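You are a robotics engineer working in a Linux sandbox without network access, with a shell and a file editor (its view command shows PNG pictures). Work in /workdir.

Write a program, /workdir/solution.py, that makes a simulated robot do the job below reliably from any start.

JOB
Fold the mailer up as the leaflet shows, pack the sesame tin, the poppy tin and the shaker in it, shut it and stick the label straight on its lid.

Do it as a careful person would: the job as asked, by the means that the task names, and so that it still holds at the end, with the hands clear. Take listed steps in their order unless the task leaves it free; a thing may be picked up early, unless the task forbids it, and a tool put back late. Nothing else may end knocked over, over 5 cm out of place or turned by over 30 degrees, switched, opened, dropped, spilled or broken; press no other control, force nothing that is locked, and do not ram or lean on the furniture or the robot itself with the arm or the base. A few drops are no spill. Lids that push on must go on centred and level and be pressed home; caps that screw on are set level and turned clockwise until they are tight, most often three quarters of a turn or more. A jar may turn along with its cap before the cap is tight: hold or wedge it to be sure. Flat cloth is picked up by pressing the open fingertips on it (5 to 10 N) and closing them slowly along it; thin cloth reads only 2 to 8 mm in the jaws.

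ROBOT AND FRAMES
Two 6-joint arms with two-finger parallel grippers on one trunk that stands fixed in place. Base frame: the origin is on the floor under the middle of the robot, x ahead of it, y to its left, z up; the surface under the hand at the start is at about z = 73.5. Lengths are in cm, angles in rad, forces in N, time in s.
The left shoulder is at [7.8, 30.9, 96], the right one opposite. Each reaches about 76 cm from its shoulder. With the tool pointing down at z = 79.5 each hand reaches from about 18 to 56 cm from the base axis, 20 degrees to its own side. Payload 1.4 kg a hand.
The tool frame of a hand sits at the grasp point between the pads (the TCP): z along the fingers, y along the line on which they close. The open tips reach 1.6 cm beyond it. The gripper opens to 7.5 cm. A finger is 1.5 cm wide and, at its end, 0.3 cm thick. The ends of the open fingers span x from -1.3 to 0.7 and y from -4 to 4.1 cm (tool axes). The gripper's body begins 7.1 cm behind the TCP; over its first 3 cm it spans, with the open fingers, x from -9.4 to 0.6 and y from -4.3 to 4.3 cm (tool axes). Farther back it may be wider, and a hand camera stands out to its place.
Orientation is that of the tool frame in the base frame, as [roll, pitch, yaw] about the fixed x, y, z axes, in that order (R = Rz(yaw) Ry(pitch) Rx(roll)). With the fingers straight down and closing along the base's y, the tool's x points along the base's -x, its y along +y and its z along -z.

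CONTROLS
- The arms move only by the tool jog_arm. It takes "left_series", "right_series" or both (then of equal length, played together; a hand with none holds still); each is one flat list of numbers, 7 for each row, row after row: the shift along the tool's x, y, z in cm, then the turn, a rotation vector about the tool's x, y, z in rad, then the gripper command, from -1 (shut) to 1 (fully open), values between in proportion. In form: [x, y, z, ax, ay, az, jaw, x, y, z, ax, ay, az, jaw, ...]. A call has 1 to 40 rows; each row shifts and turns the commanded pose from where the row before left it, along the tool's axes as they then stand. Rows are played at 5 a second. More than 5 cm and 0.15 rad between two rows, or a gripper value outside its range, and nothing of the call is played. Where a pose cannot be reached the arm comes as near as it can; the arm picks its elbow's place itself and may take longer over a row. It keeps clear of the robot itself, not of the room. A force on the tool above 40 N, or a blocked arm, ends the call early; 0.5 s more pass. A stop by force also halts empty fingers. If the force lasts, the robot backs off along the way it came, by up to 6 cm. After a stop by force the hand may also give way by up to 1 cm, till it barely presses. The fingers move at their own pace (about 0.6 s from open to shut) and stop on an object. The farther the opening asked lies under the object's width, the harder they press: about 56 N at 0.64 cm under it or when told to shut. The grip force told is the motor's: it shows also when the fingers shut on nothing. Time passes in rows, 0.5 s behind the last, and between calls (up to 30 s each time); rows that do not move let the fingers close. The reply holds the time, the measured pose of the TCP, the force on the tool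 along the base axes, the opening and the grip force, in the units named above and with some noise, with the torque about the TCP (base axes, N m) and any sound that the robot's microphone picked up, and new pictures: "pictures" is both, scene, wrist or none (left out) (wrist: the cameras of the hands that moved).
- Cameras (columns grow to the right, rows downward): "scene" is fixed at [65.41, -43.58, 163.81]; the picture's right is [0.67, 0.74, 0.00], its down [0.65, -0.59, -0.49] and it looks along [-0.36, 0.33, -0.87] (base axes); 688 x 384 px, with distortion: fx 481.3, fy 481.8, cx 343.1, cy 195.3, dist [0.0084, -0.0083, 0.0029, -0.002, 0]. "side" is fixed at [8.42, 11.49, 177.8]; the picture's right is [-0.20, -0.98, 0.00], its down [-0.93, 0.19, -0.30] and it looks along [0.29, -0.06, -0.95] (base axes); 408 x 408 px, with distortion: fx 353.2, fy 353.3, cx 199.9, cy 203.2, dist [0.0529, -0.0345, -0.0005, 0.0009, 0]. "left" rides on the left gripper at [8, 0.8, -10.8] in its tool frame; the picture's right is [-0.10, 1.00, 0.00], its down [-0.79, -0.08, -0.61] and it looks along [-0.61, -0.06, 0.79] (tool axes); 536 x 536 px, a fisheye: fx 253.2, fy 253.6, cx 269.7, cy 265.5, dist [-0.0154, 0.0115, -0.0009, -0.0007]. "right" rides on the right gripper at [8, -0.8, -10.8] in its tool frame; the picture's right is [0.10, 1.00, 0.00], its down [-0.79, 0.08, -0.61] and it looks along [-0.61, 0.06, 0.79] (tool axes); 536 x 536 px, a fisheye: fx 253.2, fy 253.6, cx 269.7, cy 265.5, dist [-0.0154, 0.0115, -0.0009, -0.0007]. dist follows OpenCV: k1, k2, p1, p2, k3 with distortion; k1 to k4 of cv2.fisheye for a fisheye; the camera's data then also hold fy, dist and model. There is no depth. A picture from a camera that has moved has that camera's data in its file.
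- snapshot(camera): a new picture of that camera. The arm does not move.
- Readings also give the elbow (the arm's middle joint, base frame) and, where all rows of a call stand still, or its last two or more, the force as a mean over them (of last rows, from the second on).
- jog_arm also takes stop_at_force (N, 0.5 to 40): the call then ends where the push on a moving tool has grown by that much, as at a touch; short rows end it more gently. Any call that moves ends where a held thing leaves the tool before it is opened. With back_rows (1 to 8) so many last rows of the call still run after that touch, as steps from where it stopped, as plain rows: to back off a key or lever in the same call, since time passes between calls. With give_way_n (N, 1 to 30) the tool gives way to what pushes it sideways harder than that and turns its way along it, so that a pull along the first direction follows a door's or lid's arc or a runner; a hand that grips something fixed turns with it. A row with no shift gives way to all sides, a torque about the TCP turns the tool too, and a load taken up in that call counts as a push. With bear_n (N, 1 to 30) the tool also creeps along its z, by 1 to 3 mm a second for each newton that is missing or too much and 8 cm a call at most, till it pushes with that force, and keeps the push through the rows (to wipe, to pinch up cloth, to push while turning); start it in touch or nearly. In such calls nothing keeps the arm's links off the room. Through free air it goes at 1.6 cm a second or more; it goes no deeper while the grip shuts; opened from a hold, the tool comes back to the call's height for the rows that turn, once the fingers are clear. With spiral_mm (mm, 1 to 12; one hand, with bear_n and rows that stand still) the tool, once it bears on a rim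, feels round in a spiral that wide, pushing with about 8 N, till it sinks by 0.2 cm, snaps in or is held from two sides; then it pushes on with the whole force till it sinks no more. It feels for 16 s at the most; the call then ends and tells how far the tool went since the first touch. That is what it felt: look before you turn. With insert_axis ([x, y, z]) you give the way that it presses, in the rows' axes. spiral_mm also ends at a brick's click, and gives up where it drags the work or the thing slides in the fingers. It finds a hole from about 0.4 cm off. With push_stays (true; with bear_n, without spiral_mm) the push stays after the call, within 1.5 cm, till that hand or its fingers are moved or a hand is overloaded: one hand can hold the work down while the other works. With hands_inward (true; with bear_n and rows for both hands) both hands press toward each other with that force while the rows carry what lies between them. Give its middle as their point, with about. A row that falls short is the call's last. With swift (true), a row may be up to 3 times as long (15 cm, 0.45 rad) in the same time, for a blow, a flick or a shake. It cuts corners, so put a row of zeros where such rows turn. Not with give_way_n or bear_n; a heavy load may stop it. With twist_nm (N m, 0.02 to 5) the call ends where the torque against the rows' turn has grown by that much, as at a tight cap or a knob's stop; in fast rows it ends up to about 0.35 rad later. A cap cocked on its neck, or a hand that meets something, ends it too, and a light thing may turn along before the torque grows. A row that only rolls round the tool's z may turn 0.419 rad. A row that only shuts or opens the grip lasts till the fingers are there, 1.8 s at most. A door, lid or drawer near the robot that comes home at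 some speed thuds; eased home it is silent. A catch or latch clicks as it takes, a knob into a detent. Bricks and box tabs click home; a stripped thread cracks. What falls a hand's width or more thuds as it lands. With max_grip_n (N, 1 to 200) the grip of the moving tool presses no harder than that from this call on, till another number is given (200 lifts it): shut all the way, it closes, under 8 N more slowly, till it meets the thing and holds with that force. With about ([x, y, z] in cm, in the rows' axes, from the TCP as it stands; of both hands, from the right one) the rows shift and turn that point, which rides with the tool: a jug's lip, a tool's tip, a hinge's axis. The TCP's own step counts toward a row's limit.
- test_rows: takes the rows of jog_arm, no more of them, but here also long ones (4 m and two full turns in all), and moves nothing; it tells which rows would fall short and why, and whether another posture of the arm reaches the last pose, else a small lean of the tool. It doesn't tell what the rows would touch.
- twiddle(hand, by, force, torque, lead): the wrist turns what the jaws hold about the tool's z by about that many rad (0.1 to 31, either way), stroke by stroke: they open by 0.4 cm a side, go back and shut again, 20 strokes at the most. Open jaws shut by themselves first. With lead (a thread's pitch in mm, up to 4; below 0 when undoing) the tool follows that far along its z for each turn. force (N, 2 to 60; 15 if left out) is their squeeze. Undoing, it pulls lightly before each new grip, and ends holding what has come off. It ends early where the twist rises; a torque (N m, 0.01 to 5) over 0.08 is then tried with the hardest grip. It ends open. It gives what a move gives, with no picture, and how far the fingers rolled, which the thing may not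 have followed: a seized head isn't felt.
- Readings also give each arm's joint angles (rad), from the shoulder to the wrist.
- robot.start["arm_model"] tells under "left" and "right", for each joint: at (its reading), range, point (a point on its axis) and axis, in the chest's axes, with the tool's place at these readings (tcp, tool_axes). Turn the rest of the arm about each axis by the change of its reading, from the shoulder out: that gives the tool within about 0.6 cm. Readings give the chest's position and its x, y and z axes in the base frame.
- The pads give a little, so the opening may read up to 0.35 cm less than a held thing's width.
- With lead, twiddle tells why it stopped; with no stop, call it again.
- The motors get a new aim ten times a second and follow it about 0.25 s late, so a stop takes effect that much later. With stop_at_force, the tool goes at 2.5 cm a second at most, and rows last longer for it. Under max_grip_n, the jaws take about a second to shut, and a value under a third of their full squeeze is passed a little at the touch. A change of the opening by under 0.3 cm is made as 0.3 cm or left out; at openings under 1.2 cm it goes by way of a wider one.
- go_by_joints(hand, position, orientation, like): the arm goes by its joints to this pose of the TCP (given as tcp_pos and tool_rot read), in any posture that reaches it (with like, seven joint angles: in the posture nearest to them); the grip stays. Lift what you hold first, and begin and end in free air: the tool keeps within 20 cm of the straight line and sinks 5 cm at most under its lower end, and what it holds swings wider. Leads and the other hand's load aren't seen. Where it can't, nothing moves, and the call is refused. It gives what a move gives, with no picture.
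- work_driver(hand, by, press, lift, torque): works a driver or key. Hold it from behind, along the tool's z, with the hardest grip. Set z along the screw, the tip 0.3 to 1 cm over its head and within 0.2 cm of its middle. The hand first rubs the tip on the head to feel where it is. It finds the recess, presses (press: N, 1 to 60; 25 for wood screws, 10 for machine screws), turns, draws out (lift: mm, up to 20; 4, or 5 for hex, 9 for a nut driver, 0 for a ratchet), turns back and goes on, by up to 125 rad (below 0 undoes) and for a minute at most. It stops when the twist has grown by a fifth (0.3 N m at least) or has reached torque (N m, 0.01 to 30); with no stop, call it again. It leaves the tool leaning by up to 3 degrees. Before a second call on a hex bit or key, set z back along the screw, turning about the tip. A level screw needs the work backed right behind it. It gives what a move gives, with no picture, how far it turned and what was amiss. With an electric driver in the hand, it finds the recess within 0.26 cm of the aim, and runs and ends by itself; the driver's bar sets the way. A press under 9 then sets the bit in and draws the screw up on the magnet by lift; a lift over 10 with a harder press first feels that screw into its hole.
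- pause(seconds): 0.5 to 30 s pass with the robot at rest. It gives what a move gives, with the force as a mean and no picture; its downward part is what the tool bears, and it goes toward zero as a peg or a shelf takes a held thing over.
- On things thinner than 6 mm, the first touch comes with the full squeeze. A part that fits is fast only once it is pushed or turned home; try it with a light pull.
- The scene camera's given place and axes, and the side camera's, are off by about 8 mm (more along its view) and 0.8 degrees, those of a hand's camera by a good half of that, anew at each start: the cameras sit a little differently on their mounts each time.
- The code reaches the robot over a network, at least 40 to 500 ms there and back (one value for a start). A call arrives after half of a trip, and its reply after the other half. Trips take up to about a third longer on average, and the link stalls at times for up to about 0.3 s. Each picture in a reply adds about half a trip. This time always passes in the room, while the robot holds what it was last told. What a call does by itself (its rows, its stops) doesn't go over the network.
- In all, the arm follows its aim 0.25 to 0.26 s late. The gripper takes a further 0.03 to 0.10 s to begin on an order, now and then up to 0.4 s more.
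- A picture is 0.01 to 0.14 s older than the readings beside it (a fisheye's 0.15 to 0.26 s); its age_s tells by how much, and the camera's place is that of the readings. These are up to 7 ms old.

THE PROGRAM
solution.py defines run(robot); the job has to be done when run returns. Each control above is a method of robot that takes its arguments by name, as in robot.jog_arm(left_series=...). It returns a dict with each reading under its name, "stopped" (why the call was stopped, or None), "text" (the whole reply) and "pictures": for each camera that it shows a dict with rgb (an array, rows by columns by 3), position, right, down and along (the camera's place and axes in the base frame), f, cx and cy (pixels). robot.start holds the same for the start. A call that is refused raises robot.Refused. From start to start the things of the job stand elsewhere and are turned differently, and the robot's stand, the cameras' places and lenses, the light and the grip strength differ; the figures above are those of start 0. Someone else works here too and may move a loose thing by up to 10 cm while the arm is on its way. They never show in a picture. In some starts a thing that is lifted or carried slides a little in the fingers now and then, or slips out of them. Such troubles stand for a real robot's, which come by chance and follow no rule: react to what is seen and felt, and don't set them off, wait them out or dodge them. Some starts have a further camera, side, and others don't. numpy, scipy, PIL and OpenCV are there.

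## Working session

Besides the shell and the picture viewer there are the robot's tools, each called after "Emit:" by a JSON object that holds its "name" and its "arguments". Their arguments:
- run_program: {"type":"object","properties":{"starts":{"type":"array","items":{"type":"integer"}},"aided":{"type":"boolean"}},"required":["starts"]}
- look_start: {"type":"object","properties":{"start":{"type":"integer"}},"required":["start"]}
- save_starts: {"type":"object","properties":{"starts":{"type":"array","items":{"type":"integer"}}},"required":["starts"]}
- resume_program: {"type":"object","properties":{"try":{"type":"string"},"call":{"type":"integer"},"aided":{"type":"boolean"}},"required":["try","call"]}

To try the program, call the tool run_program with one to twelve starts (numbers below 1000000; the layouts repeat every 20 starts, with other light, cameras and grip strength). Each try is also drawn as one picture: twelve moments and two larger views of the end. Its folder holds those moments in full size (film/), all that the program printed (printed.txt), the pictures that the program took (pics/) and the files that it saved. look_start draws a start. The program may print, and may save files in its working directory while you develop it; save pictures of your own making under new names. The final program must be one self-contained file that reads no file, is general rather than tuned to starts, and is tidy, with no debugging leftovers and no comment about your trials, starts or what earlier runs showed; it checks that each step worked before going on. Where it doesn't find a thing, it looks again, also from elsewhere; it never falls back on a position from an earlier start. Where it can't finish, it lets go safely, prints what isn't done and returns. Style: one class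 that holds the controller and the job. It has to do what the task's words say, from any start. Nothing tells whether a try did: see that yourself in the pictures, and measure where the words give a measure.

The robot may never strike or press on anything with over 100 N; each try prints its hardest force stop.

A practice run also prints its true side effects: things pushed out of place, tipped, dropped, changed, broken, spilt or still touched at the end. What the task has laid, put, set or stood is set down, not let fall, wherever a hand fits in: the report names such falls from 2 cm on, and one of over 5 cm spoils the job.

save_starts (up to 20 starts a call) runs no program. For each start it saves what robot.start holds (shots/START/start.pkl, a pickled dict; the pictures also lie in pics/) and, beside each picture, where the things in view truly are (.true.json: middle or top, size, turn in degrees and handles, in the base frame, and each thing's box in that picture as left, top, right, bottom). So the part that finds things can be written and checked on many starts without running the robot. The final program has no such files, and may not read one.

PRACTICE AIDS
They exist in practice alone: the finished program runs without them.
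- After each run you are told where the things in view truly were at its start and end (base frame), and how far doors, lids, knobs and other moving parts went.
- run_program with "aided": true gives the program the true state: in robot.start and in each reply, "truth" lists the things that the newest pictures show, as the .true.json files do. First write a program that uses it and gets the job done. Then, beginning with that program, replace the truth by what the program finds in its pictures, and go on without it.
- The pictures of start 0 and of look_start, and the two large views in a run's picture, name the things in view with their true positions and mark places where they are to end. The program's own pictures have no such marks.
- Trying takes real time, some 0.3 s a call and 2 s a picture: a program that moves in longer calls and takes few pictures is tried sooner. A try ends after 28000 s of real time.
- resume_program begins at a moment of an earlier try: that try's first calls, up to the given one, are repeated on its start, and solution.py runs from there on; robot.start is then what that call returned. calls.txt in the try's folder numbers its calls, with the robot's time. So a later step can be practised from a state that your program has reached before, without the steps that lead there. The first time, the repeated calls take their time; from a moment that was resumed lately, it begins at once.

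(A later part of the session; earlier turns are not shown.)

```bash
cd /workdir/dev; ls; wc -l src/*.py; cat mk.sh
```

```text
A.npy
ba.py
c1.py
cal.pkl
cam.py
col.py
col2.py
dry.py
dry2.out
dry2.py
dry_new.txt
dry_old.txt
e1.py
e10.py
e11.py
e12.py
e13.py
e14.py
e15.py
e16.py
e17.py
e18.py
e19.py
e2.py
e20.py
e21.py
e22.py
e23.py
e24.py
e3.py
e4.py
e5.py
e6.py
e7.py
e8.py
e9.py
ed.py
errs.pkl
f1.py
f2.py
f3.py
fc.pkl
fitflat.py
flat.pkl
flat2.pkl
fr.py
fr2.py
gshape.py
harness.py
kc.py
kin.py
kp.py
lay.py
lay2.py
lib0.py
lib1.py
lv.py
mk.sh
mont.py
p.py
pf.py
prim.py
pv.py
pv2.py
rect.py
rs.py
sh.py
shots.pkl
shots_old.pkl
show.sh
src
src_062
src_063b
src_064
src_066
src_068
src_072
src_073
src_074
t1.py
t10.py
t11.py
t12.py
t13.py
t14.py
t15.py
t16.py
t17.py
t18.py
t19.py
t2.py
t20.py
t21.py
t22.py
t23.py
t24.py
t25.py
t26.py
t27.py
t28.py
t29.py
t3.py
t30.py
t31.py
t32.py
t33.py
t34.py
t35.py
t36.py
t37.py
t38.py
t39.py
t4.py
t40.py
t41.py
t5.py
t6.py
t7.py
t8.py
t9.py
tab.py
tips.pkl
top.py
truth.py
v.png
v1.py
v2.png
v2.py
v3.py
v_left.png
v_right.png
v_scene.png
v_side.png
vt.py
  277 src/a_geometry.py
  146 src/b_vision.py
  165 src/c_finders.py
  513 src/d_control.py
  974 src/e_job.py
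 2075 total
#!/bin/bash
# mk.sh [run:call:until ...] : build the practice solution.py (resume blobs chosen by robot time);  mk.sh final : the plain one
cd /workdir/dev; cat src/*.py > ../solution.py; [ "$1" = final ] && exit
cat harness.py >> ../solution.py
python3 - "$@" >> ../solution.py <<'P'
import pickle,base64,glob,zlib,sys,re
for a in sys.argv[1:]:
    if '=' in a: print(a);continue
    r,c,u=a.split(':');d=glob.glob(f'../runs/{r}*')[0]
    t=int(re.search(rf'call {c} t (\d+)',open(d+'/log.txt').read())[1])
    print(f'RESUME[{t}]=({u},',base64.b64encode(zlib.compress(pickle.load(open(d+'/mem.pkl','rb'))[int(c)])),')')
P
python3 -m py_compile ../solution.py
```

```bash
cd /workdir/dev; cat src/e_job.py
```

```text
    def make_room(self, usual, action, *arguments):
        """Bring the mailer to where an action has room, and clear the containers out of its way."""
        side = self.side
        for _ in range(3):
            script = self.rehearse(action, *arguments)
            place = self.best_place(script, usual)[1]
            balls = self.margins(script, on_table(*place) @ np.linalg.inv(script.frame))[1]
            there, self.side = np.allclose(place, self.place()), 1
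            if not there:
                path = self.best_path(place)
                balls += self.margins(self.rehearse(self.carry, path))[1]
            swept = cKDTree(np.concatenate([centres[centres[..., 2] - radii < TABLE + 4.5][:, :2]
                                            for centres, radii in balls]))
            for name in sorted(self.goods, key=lambda name: -self.goods[name][1]):
                if swept.query(self.goods[name])[0] < 5:
                    self.set_aside(name, swept)
                    self.look()
            if not there:
                self.carry(path)
                self.look()
            self.side = side
            if there:
                return

    def fold(self, what, action, usual, hoped, side=1, needs=None):
        """Repeat an action till the creases in `hoped` {crease: (usual angle, least)} are folded.

        `needs` is another such fold that has to be there before each attempt.
        """
        self.felt -= set(hoped)
        for attempt in range(ATTEMPTS + 1):
            if all(crease in self.felt if least is FELT else self.shape[crease] >= least
                   for crease, (_, least) in hoped.items()):
                return
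            self.require(attempt < ATTEMPTS, f"could not {what}")
            if needs:
                self.fold(*needs)
            self.side, self.attempt = side, attempt
            passed = self.guarded(what, self.make_room, usual, action) and self.guarded(what, action)
            self.side = 1
            self.shape.update({crease: hoped[crease][0] for crease in self.felt.intersection(hoped)})
            self.look({crease: hoped[crease][0] for crease in hoped if crease not in self.felt}, passed)

    def repeat(self, what, action, *arguments, check=None):
        """Repeat an action till it goes through or, if there is a check, till that is met."""
        for self.attempt in range(ATTEMPTS):
            passed = self.guarded(what, action, *arguments)
            if self.table is not None:
                self.look()
            if check(*arguments) if check else passed:
                return
        raise RuntimeError(f"could not {what}")

    def guarded(self, what, action, *arguments):
        """Do an action and tell whether it went through; if not, let go."""
        try:
            action(*arguments)
            self.play()
        except RuntimeError as trouble:
            print(f"While trying to {what}: {trouble}")
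            self.let_go()
            return False
        return True

    # ------------------------------------------------------------ moving the mailer

    def best_path(self, place):
        """Places along which the mailer gets to another one with most room."""
        start = self.place()
        shares = np.linspace(0, 1, int(np.linalg.norm((place - start) * [1, 1, .45]) / 2.5) + 2)[1:]
        paths = [start + (place - start) * shares[:, None] ** np.array(delays)
                 for delays in ((1, 1, 1), (2, 1, 1), (1, 1, 2), (2, .7, 2), (1, .7, 3), (3, .7, 1))]
        return min(paths, key=lambda path: round(self.crowding(self.rehearse(self.carry, path)), 1))

    def carry(self, path):
        """Take the mailer along the table, in the way that its state allows."""
        self.side = 1
        if self.shape["lid"] > 22:
            self.turn_box(path)
        elif self.shape["front"] > 70:
            self.hold_front(-2.5, 0)
            for stop in path:
                self.set_place(stop)
                self.to(RIGHT, [-DEPTH, -2.5, 3.2], aim(90, 25), speed=1)
                self.keep_away(LEFT, together=True)
                self.note_card()
            self.release_front(-2.5)
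        else:
            self.slide_blank(path)

    def slide_blank(self, path):
        """Two fingertips press on the blank and push it along the table."""
        x, _, yaw = self.place()
        farthest = 9 if max(self.shape["back ear", hand] for hand in HANDS) < 10 else 2
        spots = {hand: np.array([np.clip((30 - x + 12.5 * hand * sin(yaw)) / cos(yaw), -1, farthest),
                                 12.5 * hand, CARD]) for hand in HANDS}

        def fingertips(offset, push=0, before=np.eye(4), speed=3):
            for hand, spot in spots.items():
                way = spot - apply(before, spot)
                self.to(hand, spot + offset, aim(-60 * hand - self.shape["yaw"], 12), 0, contact=TIP,
                        force=push * (.9 * way / max(np.linalg.norm(way), .5) - Z), speed=speed,
                        together=hand == RIGHT)

        fingertips(11 * Z)
        fingertips(2.5 * Z)
        self.confirm()
        fingertips(0, speed=.6)
        fingertips(0, 5)
        for stop in path:
            before = np.linalg.inv(on_table(*stop)) @ self.frame
            self.set_place(stop)
            fingertips(0, 5, before, .8)
            self.note_card()
        fingertips(0, 1)
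        fingertips(11 * Z)

    def turn_box(self, path):
        grip, spot = ry(-12) @ aim(-90, 30 if self.shape["lid"] > 80 else 46), np.array([0, 11.4, 3])
        self.both([0, 14, 10], grip, 6, contact=TIP)
        self.both(spot + 2 * Y)
        self.both(spot, force=-4 * Y, speed=.7)
        for stop in path:
            self.set_place(stop)
            self.both(spot, grip, force=-4 * Y, speed=1)
            self.note_card()
        self.both(spot + 2 * Y)
        self.both([-3, 15, 10])

    def hold_front(self, v, push, pitch=25, height=3):
        """The right hand pinches the standing front wall and presses the box on the table."""
        spot, grip = np.array([-DEPTH, v, height]), aim(90, pitch)
        self.to(RIGHT, [-7, -14, 11], grip, 4.5, contact=TIP)
        self.to(RIGHT, spot - 6 * grip[:, 2])
        self.confirm()
        self.to(RIGHT, spot, speed=2)
        self.jaws(RIGHT, 0)
        self.to(RIGHT, force=-push * Z)
        self.play()
        self.require(self.opening(RIGHT) > .1, "the front wall was missed")

    def release_front(self, v):
        self.to(RIGHT)
        self.jaws(RIGHT, 3)
        self.to(RIGHT, [-DEPTH, v - 2, 9.5])
        self.to(RIGHT, [-6, -17, 13], aim(50, 15))

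    # ------------------------------------------------------------ folding the tray
    # Card springs back to about half the angle it was bent to, so creases are folded too far.

    def fold_back_ear(self):
        """One hand pins the blank; the other lifts the ear by its edge and lays it right over."""
        crease, reach, pin = np.array([8, EAR, 0]), 5.32, np.array([8, -5, CARD])
        edge = crease + reach * Y
        self.to(RIGHT, pin + 10 * Z, aim(0, 10, 15), 0, contact=TIP)
        self.to(LEFT, edge + Y + 8 * Z, aim(0, 0, -8), 4, contact=finger(4), together=True)
        self.to(RIGHT, pin + 2 * Z)
        self.to(LEFT, edge + Y + 2 * Z, together=True)
        self.confirm()
        self.to(RIGHT, pin, speed=.6)
        self.to(RIGHT, force=-16 * Z)
        if self.angle("back ear") < 14:
            push = 8 + min(self.attempt, 3)
            self.to(LEFT, edge + .8 * Y, speed=.5)
            self.to(LEFT, force=-3 * Z)
            self.to(LEFT, edge, force=-3 * Z - 2 * Y, speed=.4)
            self.to(LEFT, force=-5 * Z - push * Y)
            self.to(RIGHT, force=-16 * Z + .3 * push * Y, together=True)
            self.play()
            self.to(LEFT, force=-2 * Z - push * Y)
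            self.to(LEFT, force=-push * Y)
            for share in np.linspace(0, 1, 19)[1:]:
                turn = rx(46 * (.6 * share + .4 * share ** 2))
                self.to(LEFT, crease + reach * turn @ Y, force=turn @ [0, push * (.3 * share - 1), .7 + share])
            self.to(LEFT, crease + (reach + .7) * turn @ Y)
            self.to(RIGHT, force=-16 * Z, together=True)
            self.to(LEFT, edge + 1.5 * Y + 3 * Z)
            self.play()

        def under_ear(angle):
            return crease + CARD * Z + rx(angle) @ [0, reach - 1.3, -.3]

        self.to(LEFT, edge + .8 * Y + .5 * Z, aim(0, 3, -28), 3, contact=finger(3), speed=.8)
        self.to(LEFT, edge - .6 * Y + .55 * Z, speed=1)
        for angle in range(20, 180, 20):
            self.to(LEFT, under_ear(angle), aim(0, 3, np.interp(angle, [20, 100], [-28, -12])),
                    force=2 * rx(angle) @ Z)
        self.to(LEFT, under_ear(180), force=-2 * Z)
        self.to(LEFT, force=-6 * Z)
        self.wait(5)
        for angle in (150, 120, 90, 70):
            self.to(LEFT, under_ear(angle) + .3 * Z)
        self.to(LEFT, crease + 3 * Y + 9 * Z)
        self.to(RIGHT)
        self.to(RIGHT, pin + 10 * Z)

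    def raise_walls(self):
        """Twist the back wall up by its ear, tip the base up by it, and bend the front wall over."""
        home, start, spot = self.place(), self.shape["back"], np.array([8.45, EAR, 2.44])

        def twist(angle, up=0, **options):
            self.to(LEFT, apply(hinge(BACK_CREASE, ry(-angle)), spot) + up * Z, aim(0, angle + 2 * up - 21),
                    contact=TIP, **options)

        self.to(LEFT, apply(hinge(BACK_CREASE, ry(-start)), spot) + [-1, 0, 9], aim(0, start - 5), 4, contact=TIP)
        self.keep_away(RIGHT, together=True)
        twist(start, 5)
        self.confirm()
        twist(start)
        self.jaws(LEFT, 0)
        self.play()
        self.require(self.opening(LEFT) > .1, "the back ear was missed")
        # The hand needs more room toward the trunk as it tilts, and the rising lid leaves it more.
        twist(max(start, 27))
        self.set_place(home + max(0, 35.5 - home[0]) * X)
        for angle in np.linspace(max(start, 30), 80, 6):
            pull, push = (np.interp(angle, [30, 50, 80], forces) for forces in ([0, 2, .5], [0, 6, 7]))
            twist(angle, force=[-pull, 0, -push])
        self.wait(16)
        back = self.gauge("back", {"back": 80, "tilt": 0}, {"back": 45, "x": home[0]})
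        self.require(back > 68, "the back ear slipped")
        for angle in (60, 45, 35):
            twist(angle)
        self.set_place(home)
        twist(18)
        twist(0)
        twist(0, force=-2 * Z)
        tilt = self.gauge("tilt", {"tilt": 39, "back": 0})
        self.require(25 < tilt < 60, "the base didn't tip up")
        self.bend_front_wall(tilt)

    def bend_front_wall(self, tilt):
        """The right hand takes over the tipped base, stands it on end, and lays it down again."""
        front, radius = np.clip(self.shape["front"], 0, 72 - tilt), 3.6

        def on_wall(tip, angle, reach):
            return apply(hinge(BACK_CREASE, ry(tip)), [-DEPTH, 2.5, CARD / 2]) - reach * ry(angle) @ X

        def edge(tip):
            return on_wall(tip, tip + front, WALL)

        def bend(tip, angle, **options):
            self.to(RIGHT, on_wall(tip, angle, radius), ry(angle - 90) @ aim(90, 35), contact=TIP, **options)

        self.to(RIGHT, [-4, -14, 18], aim(60, 25), 6, contact=finger(6))
        self.to(RIGHT, edge(tilt) + [-1.2, 0, 2.5], aim(90, 35))
        self.to(RIGHT, edge(tilt) + [-1.2, 0, -2.2], speed=2)
        for tip in np.linspace(tilt, 72 - front, 4):
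            self.to(RIGHT, edge(tip) - 2.2 * Z, speed=1.2)
        self.wait(2)
        self.to(RIGHT, edge(72 - front) + [.3, 0, -2.3], width=0, contact=TIP)
        self.wait(3)
        self.play()
        self.require(self.opening(RIGHT) > .1, "the front wall was missed")
        self.jaws(LEFT, 3)
        self.to(LEFT, [10, 11, 9], aim(0, -8))
        self.to(LEFT, [8, 24, 13], aim(0, 18))
        bend(85, 95, force=[2, 0, -7])
        bend(97, 105, force=[4, 0, -10])
        self.wait(20)
        bend(95, 103, force=[3.5, 0, -7])
        self.play()
        radius += np.clip(self.miss(RIGHT)[2] + .5, -2.6, 0)      # the fingers may slide down the wall
        for tip, angle in ((70, 88), (45, 85), (22, 85)):
            bend(tip, angle)
        bend(0, 88, force=-3 * Z)
        bend(0, 110, force=-8 * Z)
        self.wait(5)
        bend(0, 80)
        self.jaws(RIGHT, 4.5)
        self.to(RIGHT, [-6.5, 0, 9.5])
        self.to(RIGHT, [-4, -15, 13], aim(50, 15))

    def crease_front(self):
        """One hand rolls the front wall down onto the base and the other presses it nearly flat."""
        crease, grip = np.array([-DEPTH, 0, CARD / 2]), aim(90, 35)

        def bend(angle, radius=3.6, v=2.5, **options):
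            self.to(RIGHT, crease + ry(angle) @ [-radius, v, 0], ry(angle - 90) @ grip, contact=TIP, **options)

        def press(angle, push=0, slant=0, gap=0):
            self.to(LEFT, crease + ry(angle) @ [-4.3, 9, -.35 - gap], aim(-25, 14, -13), 0,
                    force=-push * ry(-slant) @ Z, contact=TIP, speed=2)

        def follow(angle):
            # The blank slides along a little with the hand.
            self.shape["front"] = angle
            self.set_place(self.place() + self.frame[:3, 0])
            self.confirm(follow=True)

        over = crease + [-4.6 * cos(self.shape["front"]), 2.5, 9]
        self.to(RIGHT, over - 4 * Y, grip, 5, contact=TIP)
        self.confirm()
        self.to(RIGHT, over - 6.2 * Z, speed=2)
        self.wait(1)
        bend(85, width=0)
        self.wait(3)
        follow(83)
        self.require(self.opening(RIGHT) > .1, "the front wall was missed")
        for angle in (90, 110, 125, 139):
            bend(angle, force=-angle / 14 * Z)
        follow(138)
        press(135, gap=5)
        press(135, gap=1)
        press(135)
        press(137, 14, 18)
        self.to(RIGHT, force=-2 * Z, together=True)
        self.play()
        press(145, 18, 10)
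        self.to(RIGHT, width=2.5, together=True)
        self.play()
        clear = 8 + np.clip(self.miss(LEFT)[0], 0, 2)
        bend(137, clear, speed=1.5)
        bend(130, clear + 1.5, -1)
        self.to(RIGHT, [-2, -8, 12], aim(90, 25))
        press(160, 22, 3)
        self.wait(15)
        self.play()
        ahead, _, above = self.miss(LEFT)
        press(135, 8, 10)
        press(115, 4, 20)
        press(95, gap=.5)
        press(85, gap=2)
        self.to(LEFT, [-8, 15, 10], aim(-45, 15))
        self.play()
        self.feel(["front"], abs(ahead) < 3 and -1.3 < above < .9, "the front wall wasn't pressed down")

    def sweep_front_ear(self):
        """The outer finger swings the ear in, and the jaws squeeze it against the front wall."""
        def go(point, width, **options):
            self.to(LEFT, point, aim(-90, 38), width, contact=finger(width), **options)

        def behind_ear(angle):
            return np.array([-DEPTH, EAR, 3]) + rz(-angle) @ [-.6, 3.6, 0]

        go(behind_ear(-50) + 7 * Z, 0)
        go(behind_ear(-50), 0)
< truncated lines 338-640 >
...ad on the lid's crease."""
        start = {side: self.shape["wing", side] for side in HANDS}

        def twist(share, radius=2.3, **options):
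            for self.side in HANDS[::-1]:
                turn = rz(start[self.side] + share * (90 - start[self.side]))
                self.to(LEFT, np.array([DEPTH, WING, 11.5]) + radius * turn @ Y, turn @ aim(-90, 50),
                        contact=TIP, together=self.side == LEFT, **options)

        self.both([2, 21, 13], aim(-50, 35), 4, contact=TIP)
        twist(0, 8)
        self.confirm(follow=True)
        twist(0, speed=2)
        twist(0, width=0)
        self.wait(3)
        for share in np.linspace(0, 1, 7)[1:]:
            twist(share)
        self.wait(8)
        self.play()
        held = min(self.opening(hand) for hand in HANDS) > .1
        twist(.75)
        twist(.5)
        twist(.5, width=4)
        self.wait(2)
        twist(.5, 8)
        self.play()
        self.feel([("wing", side) for side in HANDS], held, "a wing was missed")

    def sweep_wing(self, grip, height):
        """One finger swings a wing in, and the jaws squeeze it against the standing lid."""
        def go(point, width, **options):
            self.to(LEFT, LID_CREASE + ry(-self.shape["lid"]) @ point, grip, width,
                    contact=finger(width, -np.sign(grip[0, 1])), **options)

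        def behind_wing(angle):
            return np.array([-.2, WING, height]) + rz(angle) @ [.6, 3.1 - .15 * self.attempt, 0]

        go(behind_wing(0) + 5.5 * Y, 0)
        go(behind_wing(0), 0, speed=2)
        for angle in (25, 50, 75, 100, 120):
            go(behind_wing(angle), 1.1 - behind_wing(angle)[0],
               force=-np.interp(angle, [30, 90], [0, 2.7]) * rz(angle) @ X, speed=1.2)
        go([-2.1, 7.2, height], 2.7, speed=1)
        go([-.25, 6.8, height], 0)
        self.wait(4)
        self.play()
        self.feel([("wing", self.side)], .3 < self.opening(LEFT) < 1, "a wing didn't fold")

    def crease_lid(self):
        """Fold both wings and the tuck flap in, and bend the lid forward."""
        grip = aim(90, -48)
        self.hold_front(-2, 16)
        self.confirm(follow=True)
        self.to(LEFT, [-2, 23, 12], aim(0, 10), 0, contact=TIP)
        self.to(LEFT, [6, 20, 11], ry(-10) @ aim(90, -35))
        self.sweep_wing(grip, 5.4)
        self.to(LEFT, force=-10 * Z)
        self.jaws(RIGHT, 3)
        self.to(RIGHT, [-DEPTH, -5, 9])
        self.to(RIGHT, [-4, -20, 14], aim(90, 40), 0)
        self.confirm(follow=True, creases=["lid"])
        self.to(RIGHT, [7, -21, 15], aim(90, 50))
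        self.side = RIGHT
        self.sweep_wing(aim(-90, 60), 7.3)
        self.side = LEFT
        self.wait(20)
        self.to(RIGHT, [4, -8.5, 13.5], width=5.5, contact=TIP)
        self.wait(2)
        self.to(RIGHT, [4, -13, 14])
        self.crease_flap()

        def bend(angle, spot=(-.25, 7, 5.36), **options):
            self.to(LEFT, LID_CREASE + ry(-angle) @ spot, ry(-angle) @ grip, contact=TIP, **options)

        for angle in np.linspace(0, 63, 5)[1:]:
            bend(angle, force=-(4 + angle / 15) * Z)
        self.wait(16)
        bend(50, force=-2 * Z)
        bend(32, force=-2 * Z)
        bend(32, (-1.5, 8.5, 5.8), width=5)
        self.wait(2)
        bend(32, (-1.5, 14, 8))
        self.to(LEFT, [1, 19, 15], ry(-15) @ aim(70, -25))

    def at_flap(self, angle, spot, width, **options):
        """Queue a move of the right hand's nearer finger to a spot in the standing flap's frame."""
        self.to(RIGHT, LID_CREASE + LID * Z + ry(-angle) @ spot, ry(-min(angle, 68)) @ aim(90, 45), width,
                **{"contact": finger(width, -1), **options})

    def twist_flap(self):
        """The right hand pinches the tuck flap and twists it forward as far as its wrist goes."""
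        self.at_flap(0, [0, -13, 3], 4, contact=TIP)
        self.at_flap(0, [0, -2, 3], 4, contact=TIP)
        self.jaws(RIGHT, 0)
        self.play()
        self.require(self.opening(RIGHT) > .1, "the tuck flap was missed")
        for angle in (20, 45, 68):
            self.at_flap(angle, [0, -2, 3], 0)
        self.shape["flap"] = 60
        self.confirm(follow=True)
        self.at_flap(60, [.2, -2, 3.2], 3)

    def crease_flap(self):
        """One finger pushes the tuck flap down on to the wings: square to it, and as hard as it takes."""
        spot = np.array([.6, -2, 4.2])

        def press(angle, push=0, lead=0):
            self.at_flap(angle + lead, spot, 4.5, force=-push * ry(-angle) @ X, speed=.8)
            return ry(-angle - lead) @ spot

        if self.shape["flap"] < 15:
            self.twist_flap()
        else:
            self.at_flap(5, spot - 11 * Y, 4.5)
            self.confirm(follow=True)
            for angle in (5, 20, 40):
                self.at_flap(angle, spot, 4.5)
        press(55)
        angle, push = 62, 5
        while angle < 99:
            self.require(push < 11, "the tuck flap didn't give")
            goal = press(min(angle + 10, 104), push, 12)
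            self.wait(2)
            self.play()
            u, _, z = goal + self.miss(RIGHT)
            self.require(2.5 < np.hypot(u, z) < 5.8, "the finger slid off the tuck flap")
            angle, before = bearing([z, -u]) + bearing(spot[::-2]), angle
            push += 1.2 if angle < before + 12 else .2
        press(108, push + .3, 10)
        self.wait(8)
        press(100, 1)
        press(65)
        self.at_flap(65, [0, -7, 9], 4.5)
        self.to(RIGHT, [-9, -16, 15], ry(-20) @ aim(90, 40), contact=TIP)

    def tuck_flap(self):
        """One finger pushes the flap in behind the front wall while the other keeps the lid down.

        The left hand stands behind the box, so that it can't slide away.
        """
        rest, flap, radius = self.shape["lid"], self.shape["flap"], 3.5
        half_shut = max(46, rest - 4)

        def on_flap(lid, flap, lean, width, push, up=0, **options):
            # What the push lacks of the moment that holds the lid, the finger adds by friction.
            moment = np.clip(.7 * (lid - rest), 0, 3 * push)
            drag = (moment - push * (radius + LID * cos(flap))) / (LID * sin(flap))
            point = LID_CREASE + LID * ry(-lid) @ Z + ry(-lid - flap) @ [CARD / 2, 0, radius] + up * Z
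            self.to(RIGHT, point, ry(-lean) @ aim(90, 28), width, contact=finger(width),
                    force=ry(-lid - flap) @ [-push, 0, drag], **options)

        self.to(LEFT, [8, 17, 13], aim(-60, 35), 0, contact=TIP, together=True)
        self.to(LEFT, [9, 8, 12], ry(12) @ aim(-90, 37))
        on_flap(rest, flap, 20, 4.3, 0, 4, together=True)
        self.confirm()
        on_flap(rest, flap, 20, 4.3, 0, 1)
        on_flap(half_shut, 72, 20, 4.3, 1.5, speed=.7)
        self.to(LEFT, [8.5, -1, 8])
        self.to(LEFT, [8, -1, 4.5])
        self.to(LEFT, [6.3, -1, 4.2], speed=.6)
        self.play()
        for angle, lean, width, push in ((85, 24, 4.2, 3.5), (100, 28, 4.1, 5.3), (116, 32, 3.8, 7.5)):
            on_flap(half_shut, angle, lean, width, push, speed=.4)
            self.to(LEFT, force=(1.2 - .9 * push) * X, together=True)
            self.play()
        on_flap(60, 116, 32, 3.8, 7.5, speed=.4)
        on_flap(73, 116, 32, 4, 7.5, speed=.4)
        self.play()
        self.require(self.miss(RIGHT)[0] < 2.2, "the finger slid off the tuck flap")

    def shut(self):
        """Tuck the flap in with one finger of the right hand and press the lid home with the other."""
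        def on_lid(lid, lean, width, push, speed=.45):
            self.to(RIGHT, LID_CREASE + ry(-lid) @ [CARD / 2, 0, 7.2], ry(-lean) @ aim(90, 28), width,
                    force=-push * Z, contact=finger(width, -1), speed=speed)

        tucked = self.shape["lid"] > 66
        self.to(RIGHT, [-5, -14, 19], ry(-20) @ aim(70, 28), 6.5, contact=finger(6.5))
        if tucked:
            on_lid(50, 16, 5.5, 0, speed=3)
            self.confirm()
        else:
            self.tuck_flap()
        on_lid(73, 16, 5.5, 3)
        self.to(LEFT, together=True)
        self.play()
        on_lid(78, 14, 6.5, 3)
        on_lid(90, 14, 6.5, 12)
        self.wait(12)
        if not tucked:
            self.to(LEFT, [8.5, 0, 6])
            self.to(LEFT, [8, 12, 12], aim(-90, 37))
        self.to(RIGHT)
        self.to(RIGHT, [-7, 0, 12])
        self.to(RIGHT, [-7, -3, 20])
        self.to(RIGHT, [-4, -18, 19], ry(-10) @ aim(70, 28))

    # ------------------------------------------------------------ the label

    def take_label(self, grip):
        """Scoop up the end of the label that overhangs the feeder, pinch it and peel it off."""
        before, lower = self.label, -np.sign(grip[2, 1])
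        self.frame = on_table(*before) @ pose(FEEDER[1, 2] * Z)
        self.to(RIGHT, [-7, 0, 6], grip, 4, contact=finger(4, lower))
        self.search(RIGHT, [-7, 0, 6], self.find_feeder, "the label isn't on its feeder")
        self.require(np.linalg.norm((self.label - before) * [1, 1, .15]) < 3, "the feeder has moved")
        self.frame = on_table(*self.label) @ pose(FEEDER[1, 2] * Z)
        self.to(RIGHT, [-6.5, 0, -1.2])
        self.to(RIGHT, [-4, 0, -1.2], speed=.6)
        self.to(RIGHT, [-3, 0, .5], speed=.4)
        for width in (3.3, 2.6, 1.9, 1.3):
            self.to(RIGHT, [-2.9, 0, .6], width=width, contact=finger(width, lower))
        self.wait(2)
        self.to(RIGHT, [-2.9, 0, .8], width=0, contact=TIP)
        self.wait(6)
        self.to(RIGHT, [-2.6, 0, 3], speed=.5)
        self.to(RIGHT, [-.5, 0, 6], speed=.5)
        self.to(RIGHT, [-.5, 0, 9], speed=.7)
        self.photograph()
        if self.rehearsal is None:
            self.require(not self.find_feeder([self.views[RIGHT]]), "the label stayed on its feeder")

    def lay_label(self, grip):
        """Lay the label down from its far end, hold it there, let go and press it on all over."""
        def hold_at(slope, up=0, **options):
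            self.to(RIGHT, [5.1, LABEL_V, 5.85 + up] - 7.8 * ry(slope) @ X, grip, 0, contact=TIP, **options)

        def dab(u, v):
            self.to(LEFT, [u, LABEL_V + v, 7.3], aim(-100, 45), 0, contact=TIP)
            self.to(LEFT, [u, LABEL_V + v, 6], speed=.7)
            self.to(LEFT, force=-7 * Z)
            self.wait(2)

        def lift(u, v):
            self.to(LEFT)
            self.to(LEFT, [u, LABEL_V + v, 7.3])

        self.set_place(self.place())
        hold_at(51, 3)
        self.to(LEFT, [9, 7, 18], aim(-115, 45), 0, contact=TIP, together=True)
        self.confirm(follow=True)
        self.to(LEFT, [4, 12, 11], aim(-100, 45))
        hold_at(51, .6, speed=.6)
        hold_at(51, -.2, speed=.2)
        self.wait(2)
        for slope in (40, 30, 20, 12):
            hold_at(slope, speed=.4)
        dab(3.6, 0)
        lift(3.6, 0)
        dab(1.8, .7)
        self.to(RIGHT, [5.1, LABEL_V, 5.85] - 7.8 * ry(12) @ X, width=1.5,
                contact=finger(1.5, -np.sign(grip[2, 1])))
        self.wait(4)
        self.to(RIGHT, [-7, LABEL_V, 7.2], speed=.4)
        self.to(RIGHT, [-10, -14, 13], aim(0, 20))
        lift(1.8, .7)
        for u in (0, -1.9, -3.7, 1.9, 3.7):
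            for v in (-1.8, 1.8):
                dab(u, v)
                lift(u, v)
        self.to(LEFT, [2, 8, 13])

    def label_is_on(self):
        """Whether the label is seen lying flat on the lid."""
        found = [find_label(self.views[hand], around(self.place(), 14), WALL) for hand in HANDS]
        found = [label for label in found if label]
        if found:
            skew = (min(found)[3] - self.shape["yaw"] + 90) % 180 - 90
            self.require(abs(skew) < 10, f"the label has stuck {abs(skew):.0f} degrees askew")
        return bool(found)

    def stick_label(self):
        """Choose the grip that has most room both at the feeder and over the lid, and use it."""
        options = []
        for heading in (90, -90):
            for pitch in (0, -10, -20):
                lay = ry(-45) @ aim(heading, pitch)
                cost = self.best_place(self.rehearse(self.lay_label, lay), (44, 6, 30))[0]
                for take in (lay, ry(15) @ lay, ry(20) @ lay):
                    options.append((cost + self.crowding(self.rehearse(self.take_label, take)), take, lay))
        _, take, lay = min(options, key=lambda option: option[0])
        self.make_room((44, 6, 30), self.lay_label, lay)
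        self.take_label(take)
        self.lay_label(lay)

    # ------------------------------------------------------------ the job

    def steps(self):
        """The job as a list of (what is to be done, the call that does it)."""
        def fold(what, *details):
            return what, partial(self.fold, what, *details)

        def repeat(what, action, check=None):
            return what, partial(self.repeat, what, action, check=check)

        def pair(panel, usual, least):
            return {(panel, side): (usual, least) for side in HANDS}

        lift = {side: (f"lift the {NAME[side]} side flap", self.lift_side_flap, (40, 8, 0),
                       {("outer", side): (20, 12)}, side) for side in HANDS}
        return [
            repeat("find the things", self.survey),
            ("clear the table", self.clear_table),
            *[fold(f"fold the {NAME[side]} back ear", self.fold_back_ear, (33, 3, 0),
                   {("back ear", side): (90, 70)}, side) for side in HANDS],
            fold("raise the walls", self.raise_walls, (33, 3, 0),
                 {"back": (44, 25), "front": (54, 30), "tilt": (0, ANY), "lid": (0, ANY)}),
            fold("crease the front wall", self.crease_front, (34, 3, -12),
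                 {"front": (88, FELT), **pair("front ear", -20, ANY)}),
            fold("fold the front ears", self.fold_front_ears, (40, 8, 0), pair("front ear", 98, FELT)),
            *[fold(*lift[side]) for side in HANDS],
            *[fold(f"roll the {NAME[side]} side wall", self.roll_side_wall, (42, 8, 0),
                   {("outer", side): (90, FELT), ("top", side): (84, FELT), ("inner", side): (96, FELT),
                    "back": (89, FELT), "front": (89, FELT)}, side, lift[side]) for side in HANDS],
            ("pack the tins and the shaker", self.pack_all),
            fold("crease the wings", self.crease_wings, (41, 6, 0), pair("wing", 44, FELT)),
            fold("crease the lid", self.crease_lid, (41, 6, 0),
                 {"lid": (33, 17), "flap": (62, 20), **pair("wing", 102, FELT)}),
            fold("shut the lid", self.shut, (41, 6, 0), {"lid": (90, 82), "flap": (88, 70)}),
            repeat("stick the label on", self.stick_label, self.label_is_on),
        ]

    def run(self):
        steps = self.steps()
        try:
            while steps:
                steps[0][1]()
                steps.pop(0)
        except RuntimeError as trouble:
            self.let_go()
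            print(f"Stopped: {trouble}. Not done: {', '.join(what for what, _ in steps)}.")


def run(robot):
    MailerJob(robot).run()
```

```bash
cd /workdir/dev; sed -n 330,645p src/e_job.py
```

```text
        def go(point, width, **options):
            self.to(LEFT, point, aim(-90, 38), width, contact=finger(width), **options)

        def behind_ear(angle):
            return np.array([-DEPTH, EAR, 3]) + rz(-angle) @ [-.6, 3.6, 0]

        go(behind_ear(-50) + 7 * Z, 0)
        go(behind_ear(-50), 0)
        for angle in (-25, 0, 25, 50, 75, 100, 120):
            go(behind_ear(angle), max(0, behind_ear(angle)[0] + 6.6), force=rz(-angle) @ X, speed=1.2)
        go([-3.2, 7.4, 3], 2.8, speed=1)
        go([-5.4, 7, 3], 0)
        self.wait(4)
        self.play()
        self.feel([("front ear", self.side)], .3 < self.opening(LEFT) < 1, "a front ear didn't fold")

    def fold_front_ears(self):
        self.hold_front(-5, 3)
        self.confirm(follow=True)
        self.sweep_front_ear()
        self.to(LEFT, force=-3 * Z)
        self.jaws(RIGHT, 3)
        self.to(RIGHT, [-DEPTH, -8, 9])
        self.side = -self.side
        self.sweep_front_ear()
        self.wait(10)
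        for self.side in HANDS:
            self.to(LEFT, [-3.3, 9, 3], width=5.5, contact=TIP)
            self.wait(2)
            self.to(LEFT, [-3.5, 12.5, 3.5])
            self.to(LEFT, [-4, 16, 11])

    def lift_side_flap(self):
        """Rock the box onto the flap, which then stays off the table enough for a fingertip."""
        crease, spot = np.array([0, WIDTH, 0]), np.array([-DEPTH, 5, 2.6])
        self.keep_away(RIGHT, 31)
        self.side = -self.side
        self.hold_front(-spot[1], 0, 5, spot[2])
        self.side = -self.side
        top = 47 + 3 * self.attempt
        for share in (1, 2, 3, 2, 1, 0):
            rock = hinge(crease, rx(-top * share / 3))
            self.to(LEFT, apply(rock, spot), rock[:3, :3] @ aim(-90, 5), force=-2 * Z)
            self.wait(12 * (share == 3))
            self.note_card(self.frame @ rock @ np.linalg.inv(self.frame))
        self.jaws(LEFT, 3)
        self.to(LEFT, spot + 7 * Z)

    def roll_side_wall(self):
        """Raise the side flap, roll it over the ears and push its tabs into their slots."""
        self.clicks = 0
        if self.shape["top", -self.side] > 60:
            self.to(RIGHT, [-1, -10.5, 10], aim(0, 30), 4, contact=TIP)
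            self.confirm()
            self.to(RIGHT, [0, -10.5, 3], speed=2)
            self.jaws(RIGHT, 0)
            self.to(RIGHT, force=-8 * Z)
            self.confirm(follow=True)
        else:
            self.stand_back_wall_up()
        self.require(self.opening(RIGHT) > .1, "the box wasn't held")
        self.curl_side_flap()
        try:
            self.seat_tabs()
        except RuntimeError:
            if not self.clicks:
                raise
        locked = ["front", "back"] + [(panel, self.side) for panel in ("outer", "top", "inner")]
        self.feel(locked, self.clicks, "the tabs didn't click")
        self.to(LEFT)
        self.jaws(LEFT, 3)
        self.to(LEFT, [-1, 10.5, 10])
        self.play(max_grip_n=200)
        self.to(RIGHT)
        self.jaws(RIGHT, 3)
        self.to(RIGHT, [-1, -10.5, 10], aim(0, 35))

    def outer_finger(self, v, height, width, lean, **options):
        self.to(LEFT, [0, v, height], aim(0, 30, -lean), width, contact=finger(width), **options)

    def curl_side_flap(self):
        """One fingertip raises the side flap and turns its inner half down; the other backs it."""
        def inner_finger(point, width, lean, pitch=30, **options):
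            self.to(LEFT, point, aim(0, pitch, -lean), width, contact=finger(width, -1), **options)

        foot, top = np.array([0, WIDTH, CARD / 2]), np.array([0, WIDTH, 5.93])
        curl = min(90, self.angle("top") + self.angle("inner"))
        if curl < 25:
            inner_finger(foot + 19 * rx(42) @ Y, 0, 22, 10)
            inner_finger(foot + 13.3 * rx(7) @ Y, 0, 22, 10)
            inner_finger(foot + 11.2 * rx(8) @ Y, 0, 28, 10, speed=1)
            for angle in (20, 35, 50, 65, 80, 88):
                inner_finger(foot + np.interp(angle, [10, 65], [11, 9.2]) * rx(angle) @ Y,
                             np.interp(angle, [40, 80], [0, 6.5]), np.interp(angle, [10, 50], [28, 45]),
                             np.interp(angle, [10, 50], [10, 30]), force=-angle / 50 * Y, speed=1.2)
        else:
            inner_finger(foot + 17 * rx(45) @ Y, 7, 35, 20)
            for angle in np.linspace(max(35, self.angle("outer") - 20), 88, 4):
                if curl < 70:
                    inner_finger(foot + rx(angle) @ (WALL * Y + rx(curl) @ [0, 3.4, -.4]), 6.5, 45, speed=1.2)
                else:
                    self.outer_finger(*(foot + rx(angle) @ [0, 5, -.3])[1:], 7.2, 45, speed=1.2)
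        self.wait(3)
        for angle in np.arange(90, curl, -15)[::-1]:
            turn = rx(86 + angle)
            inner_finger(top + 3.4 * turn @ Y, 6.5, 45, force=(1.5 + angle / 90) * turn @ Z, speed=.8)
        self.outer_finger(11.2, 3.3, 4.8, 40)
        self.outer_finger(11.1, 3.1, 3.8, 28, force=-Z)
        self.outer_finger(11.1, 2.6, 3.4, 14, force=-Z)

    def seat_tabs(self):
        """Squeeze the rolled wall and, lightly shut, slide down it till its tabs click."""
        for trial in range(4):
            self.outer_finger(11.1, 1.8, 3.2, 0, force=-2.5 * Z)
            self.wait(3)
            self.outer_finger(11, 1.8, 1.6, 0)
            self.to(LEFT, [0, 10.5, 1.8], width=0, contact=TIP)
            self.wait(2)
            self.play(max_grip_n=200)
            self.require(self.opening(LEFT) > .45, "the side wall didn't roll over")
            if self.holds(self.opening(LEFT) < 1.2):
                self.wait(2)
                self.to(LEFT, [0, 10.5, 1], force=-(18 + 3 * trial) * Z, speed=.2)
                self.wait(2)
                with suppress(RuntimeError):
                    self.play(max_grip_n=6 + 2 * trial)
                if self.holds(self.clicks):
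                    return

    def stand_back_wall_up(self):
        """The right hand pinches its back ear and holds the back wall almost upright by it.

        Any farther, and the lid's wing is in the side flap's way; much less, and the ear is.
        """
        # The lid's long edges show the slope better than the wall's own.
        slack = np.clip(self.shape["lid"], -5, 5)
        start, spot = self.shape["back"] + slack, np.array([7.85, -EAR, 2.54])
        self.shape.update(back=start, lid=self.shape["lid"] - slack)

        def on_ear(angle):
            return apply(hinge(BACK_CREASE, ry(-angle)), spot)

        def twist(angle, extra=0):
            self.to(RIGHT, on_ear(angle), aim(0, angle + extra - 40), force=(start - angle) / 6 * Z)

        self.to(RIGHT, on_ear(start) + [-1, 0, 7], aim(0, start - 28), 4, contact=TIP)
        self.confirm()
        twist(start)
        self.jaws(RIGHT, 0)
        for angle in np.linspace(start, 88.5, 5)[1:]:
            twist(angle)
        self.shape["back"], extra = 88, 0
        for _ in range(3):
            self.confirm(follow=True, creases=["back"])
            if 85.5 < self.shape["back"] < 92:
                break
            extra = np.clip(extra + 88 - self.shape["back"], -5, 10)
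            twist(88.5, extra)
        self.require(self.shape["back"] > 82, "the back wall didn't come upright")

    # ------------------------------------------------------------ the containers

    def reach_for(self, spot, grip, onward=None):
        self.frame = on_table(*spot)
        self.to(LEFT, 11 * Z, grip, 7.5, contact=-.4 * X)
        self.to(LEFT, GRIP_HEIGHT * Z)
        if onward:
            self.to(LEFT, (GRIP_HEIGHT + 2) * Z)
            onward(grip)

    def bring_to(self, spot, grip, height):
        self.frame = on_table(*spot, bearing(spot - shoulder(LEFT)[:2]) - bearing(-grip[:, 0]))
        self.to(LEFT, height * Z, grip, speed=2)
        self.to(LEFT, GRIP_HEIGHT * Z, speed=.7)

    def best_grip(self, name, pitches, onward=None):
        """The left hand's orientation that has most room at a container and onward, with its cost."""
        spot, card = self.goods[name], cKDTree(rim_points(self.shape))
        options = []
        for pitch in pitches:
            for turn in (0, 20, -20, 40, -40) + (-60, -80, -100, -120) * int(spot[0] < 34):
                grip = aim(bearing(spot - shoulder(LEFT)[:2]) + turn, pitch)
                centres, radii = self.margins(self.rehearse(self.reach_for, spot, grip))[1][1]
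                gaps = [(card.query(centres)[0] - radii).min()]
                gaps += [(np.linalg.norm(centres - [*place, TABLE + 2], axis=-1) - radii).min() - 2.8
                         for other, place in self.goods.items() if other != name]
                cost = self.crowding(self.rehearse(self.reach_for, spot, grip, onward))
                cost += np.sum(np.maximum(1.5 - np.array(gaps), 0) ** 2)
                options.append((cost + .005 * (abs(turn) + abs(pitch - 20)), grip))
        return min(options, key=lambda option: option[0])

    def pick_up(self, name, grip, height):
        """The left hand takes a container by its sides and lifts it."""
        diameter, spot = GOODS[name][0], self.goods[name]
        self.frame = on_table(*spot)
        self.to(LEFT, 12 * Z, grip, 7.5, contact=-.4 * X)
        self.search(LEFT, 7 * Z, lambda views: self.find_goods(views, [name]), f"the {name} is gone")
        self.require(np.linalg.norm(self.goods[name] - spot) < 2.5, f"the {name} has moved")
        self.frame = on_table(*self.goods[name])
        self.to(LEFT, 6 * Z)
        self.to(LEFT, GRIP_HEIGHT * Z, speed=.8)
        self.jaws(LEFT, diameter - 1.5)
        self.play()
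        self.require(abs(self.opening(LEFT) + .15 - diameter) < .5, f"the {name} was missed")
        self.trail = [self.goal[LEFT]]
        self.to(LEFT, height * Z, speed=1)
        self.check_held(name)

    def check_held(self, name):
        self.play()
        if not self.holds(self.opening(LEFT) > GOODS[name][0] - 1.2):
            self.trail = []
            raise RuntimeError(f"the {name} slipped out of the hand")

    def release(self, name, gap):
        self.check_held(name)
        if self.rehearsal is None:
            self.goods[name], self.trail = apply(self.goal[LEFT].tool, -.4 * X)[:2], []
        self.jaws(LEFT, GOODS[name][0] + gap)

    def set_aside(self, name, swept=None):
        """Stand a container on a free spot to the left, from where it can be packed."""
        start = self.goods[name]
        swept = swept or cKDTree(rim_points(self.shape)[:, :2])
        others = np.array([place for other, place in self.goods.items() if other != name] + [(0, 0)])
        spots = plane((30, 57, 24, 55), 0, 1.5).reshape(-1, 3)
        rim = np.array([[4 * cos(angle), 4 * sin(angle), 0] for angle in range(0, 360, 45)])
        on_bare_table, spots = is_bare(self.table, spots[:, None] + rim).min(1) > .5, spots[:, :2]
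        free = on_bare_table & (cKDTree(others).query(spots)[0] > 10) & (swept.query(spots)[0] > 5)
        self.require(free.any(), f"there is no free spot for the {name}")
        row = cKDTree([(x, 49.5) for x in (33, 43.5, 54)])
        spot = min(spots[free], key=lambda spot: row.query(spot)[0] + .2 * abs(spot[0] - start[0]))
        height = self.travel_height(name, spot)
        grip = self.best_grip(name, PITCHES, lambda grip: self.bring_to(spot, grip, height))[1]
        self.pick_up(name, grip, height)
        self.bring_to(spot, grip, height)
        self.release(name, 2)
        self.to(LEFT, 12 * Z)

    def travel_height(self, name, target):
        """A container is carried just above the table, or just above the others in its way."""
        way = cKDTree(np.linspace(self.goods[name], target, 20))
        return GRIP_HEIGHT + max([1.5] + [GOODS[other][1] + 1 for other, place in self.goods.items()
                                          if other != name and way.query(place)[0] < 9])

    def clear_table(self):
        """While the blank is flat, stand the containers in a row where they are out of the way."""
        def effort(name):
            return self.best_grip(name, PITCHES)[0] - .05 * self.goods[name][1]

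        names = [name for name, place in self.goods.items() if place[1] < 42]
        while names:
            name = names.pop(np.argmin([effort(name) for name in names]))
            self.repeat(f"set the {name} aside", self.set_aside, name)

    def pack(self, name):
        """Stand a container in the box, in its own place or the nearest one that is free."""
        diameter, _, usual = GOODS[name][:3]

        def misfit(v):
            gaps = [np.linalg.norm(place - [0, v]) - (diameter + GOODS[other][0]) / 2
                    for other, place in self.packed.items()]
            return abs(v - usual) - 50 * min([.3] + gaps)

        v = min(np.arange(-6, 6.1, .1), key=misfit)
        self.make_room((41, 6, 0), self.put_in, name, v)
        choose = partial(self.best_grip, name, (20,), lambda grip: self.bring_to_box(GRIP_HEIGHT + 2))
        cost, grip = choose()
        if cost > 2:
            self.set_aside(name)
            self.look()
            grip = choose()[1]
        height = self.travel_height(name, apply(self.frame, [-4, 21, 0])[:2]) + .5
        self.pick_up(name, grip, height)
        self.put_in(name, v, height)

    def bring_to_box(self, height):
        self.set_place(self.place())
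        self.to(LEFT, [-4, 21, height], ry(-10) @ aim(-80, 20), contact=-.4 * X)

    def put_in(self, name, v, height=5):
        self.bring_to_box(height)
        self.confirm(follow=True)
        self.check_held(name)
        self.keep_away(RIGHT, 29)
        self.to(LEFT, [-3, 18, CARRY_HEIGHT], ry(-16) @ aim(-85, 20))
        self.to(LEFT, [-1, v, CARRY_HEIGHT], ry(-16) @ aim(-90, 20))
        self.to(LEFT, [.1, v, 8])
        self.to(LEFT, [.1, v, 4.5], speed=2)
        self.to(LEFT, [.1, v, 3.2], speed=.7)
        self.release(name, .7)
        self.to(LEFT, [-.5, v, 9])
        self.to(LEFT, [-2, v, 11])
        self.to(LEFT, [-4, 20, 12], ry(-12) @ aim(-75, 20))

    def is_packed(self, name):
        """Whether a container stands in the box; if so, it no longer counts as on the table."""
        place = apply(np.linalg.inv(on_table(*self.place())), [*self.goods[name], TABLE])[:2]
        if all(abs(place) < (DEPTH, WIDTH)):
            self.packed[name] = place
            del self.goods[name]
        return name in self.packed

    def pack_all(self):
        for name in GOODS:
            self.repeat(f"pack the {name}", self.pack, name, check=self.is_packed)

    # ------------------------------------------------------------ the lid

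    def crease_wings(self):
        """Both hands pinch a wing and twist it forward, which puts no load on the lid's crease."""
        start = {side: self.shape["wing", side] for side in HANDS}

        def twist(share, radius=2.3, **options):
            for self.side in HANDS[::-1]:
                turn = rz(start[self.side] + share * (90 - start[self.side]))
```

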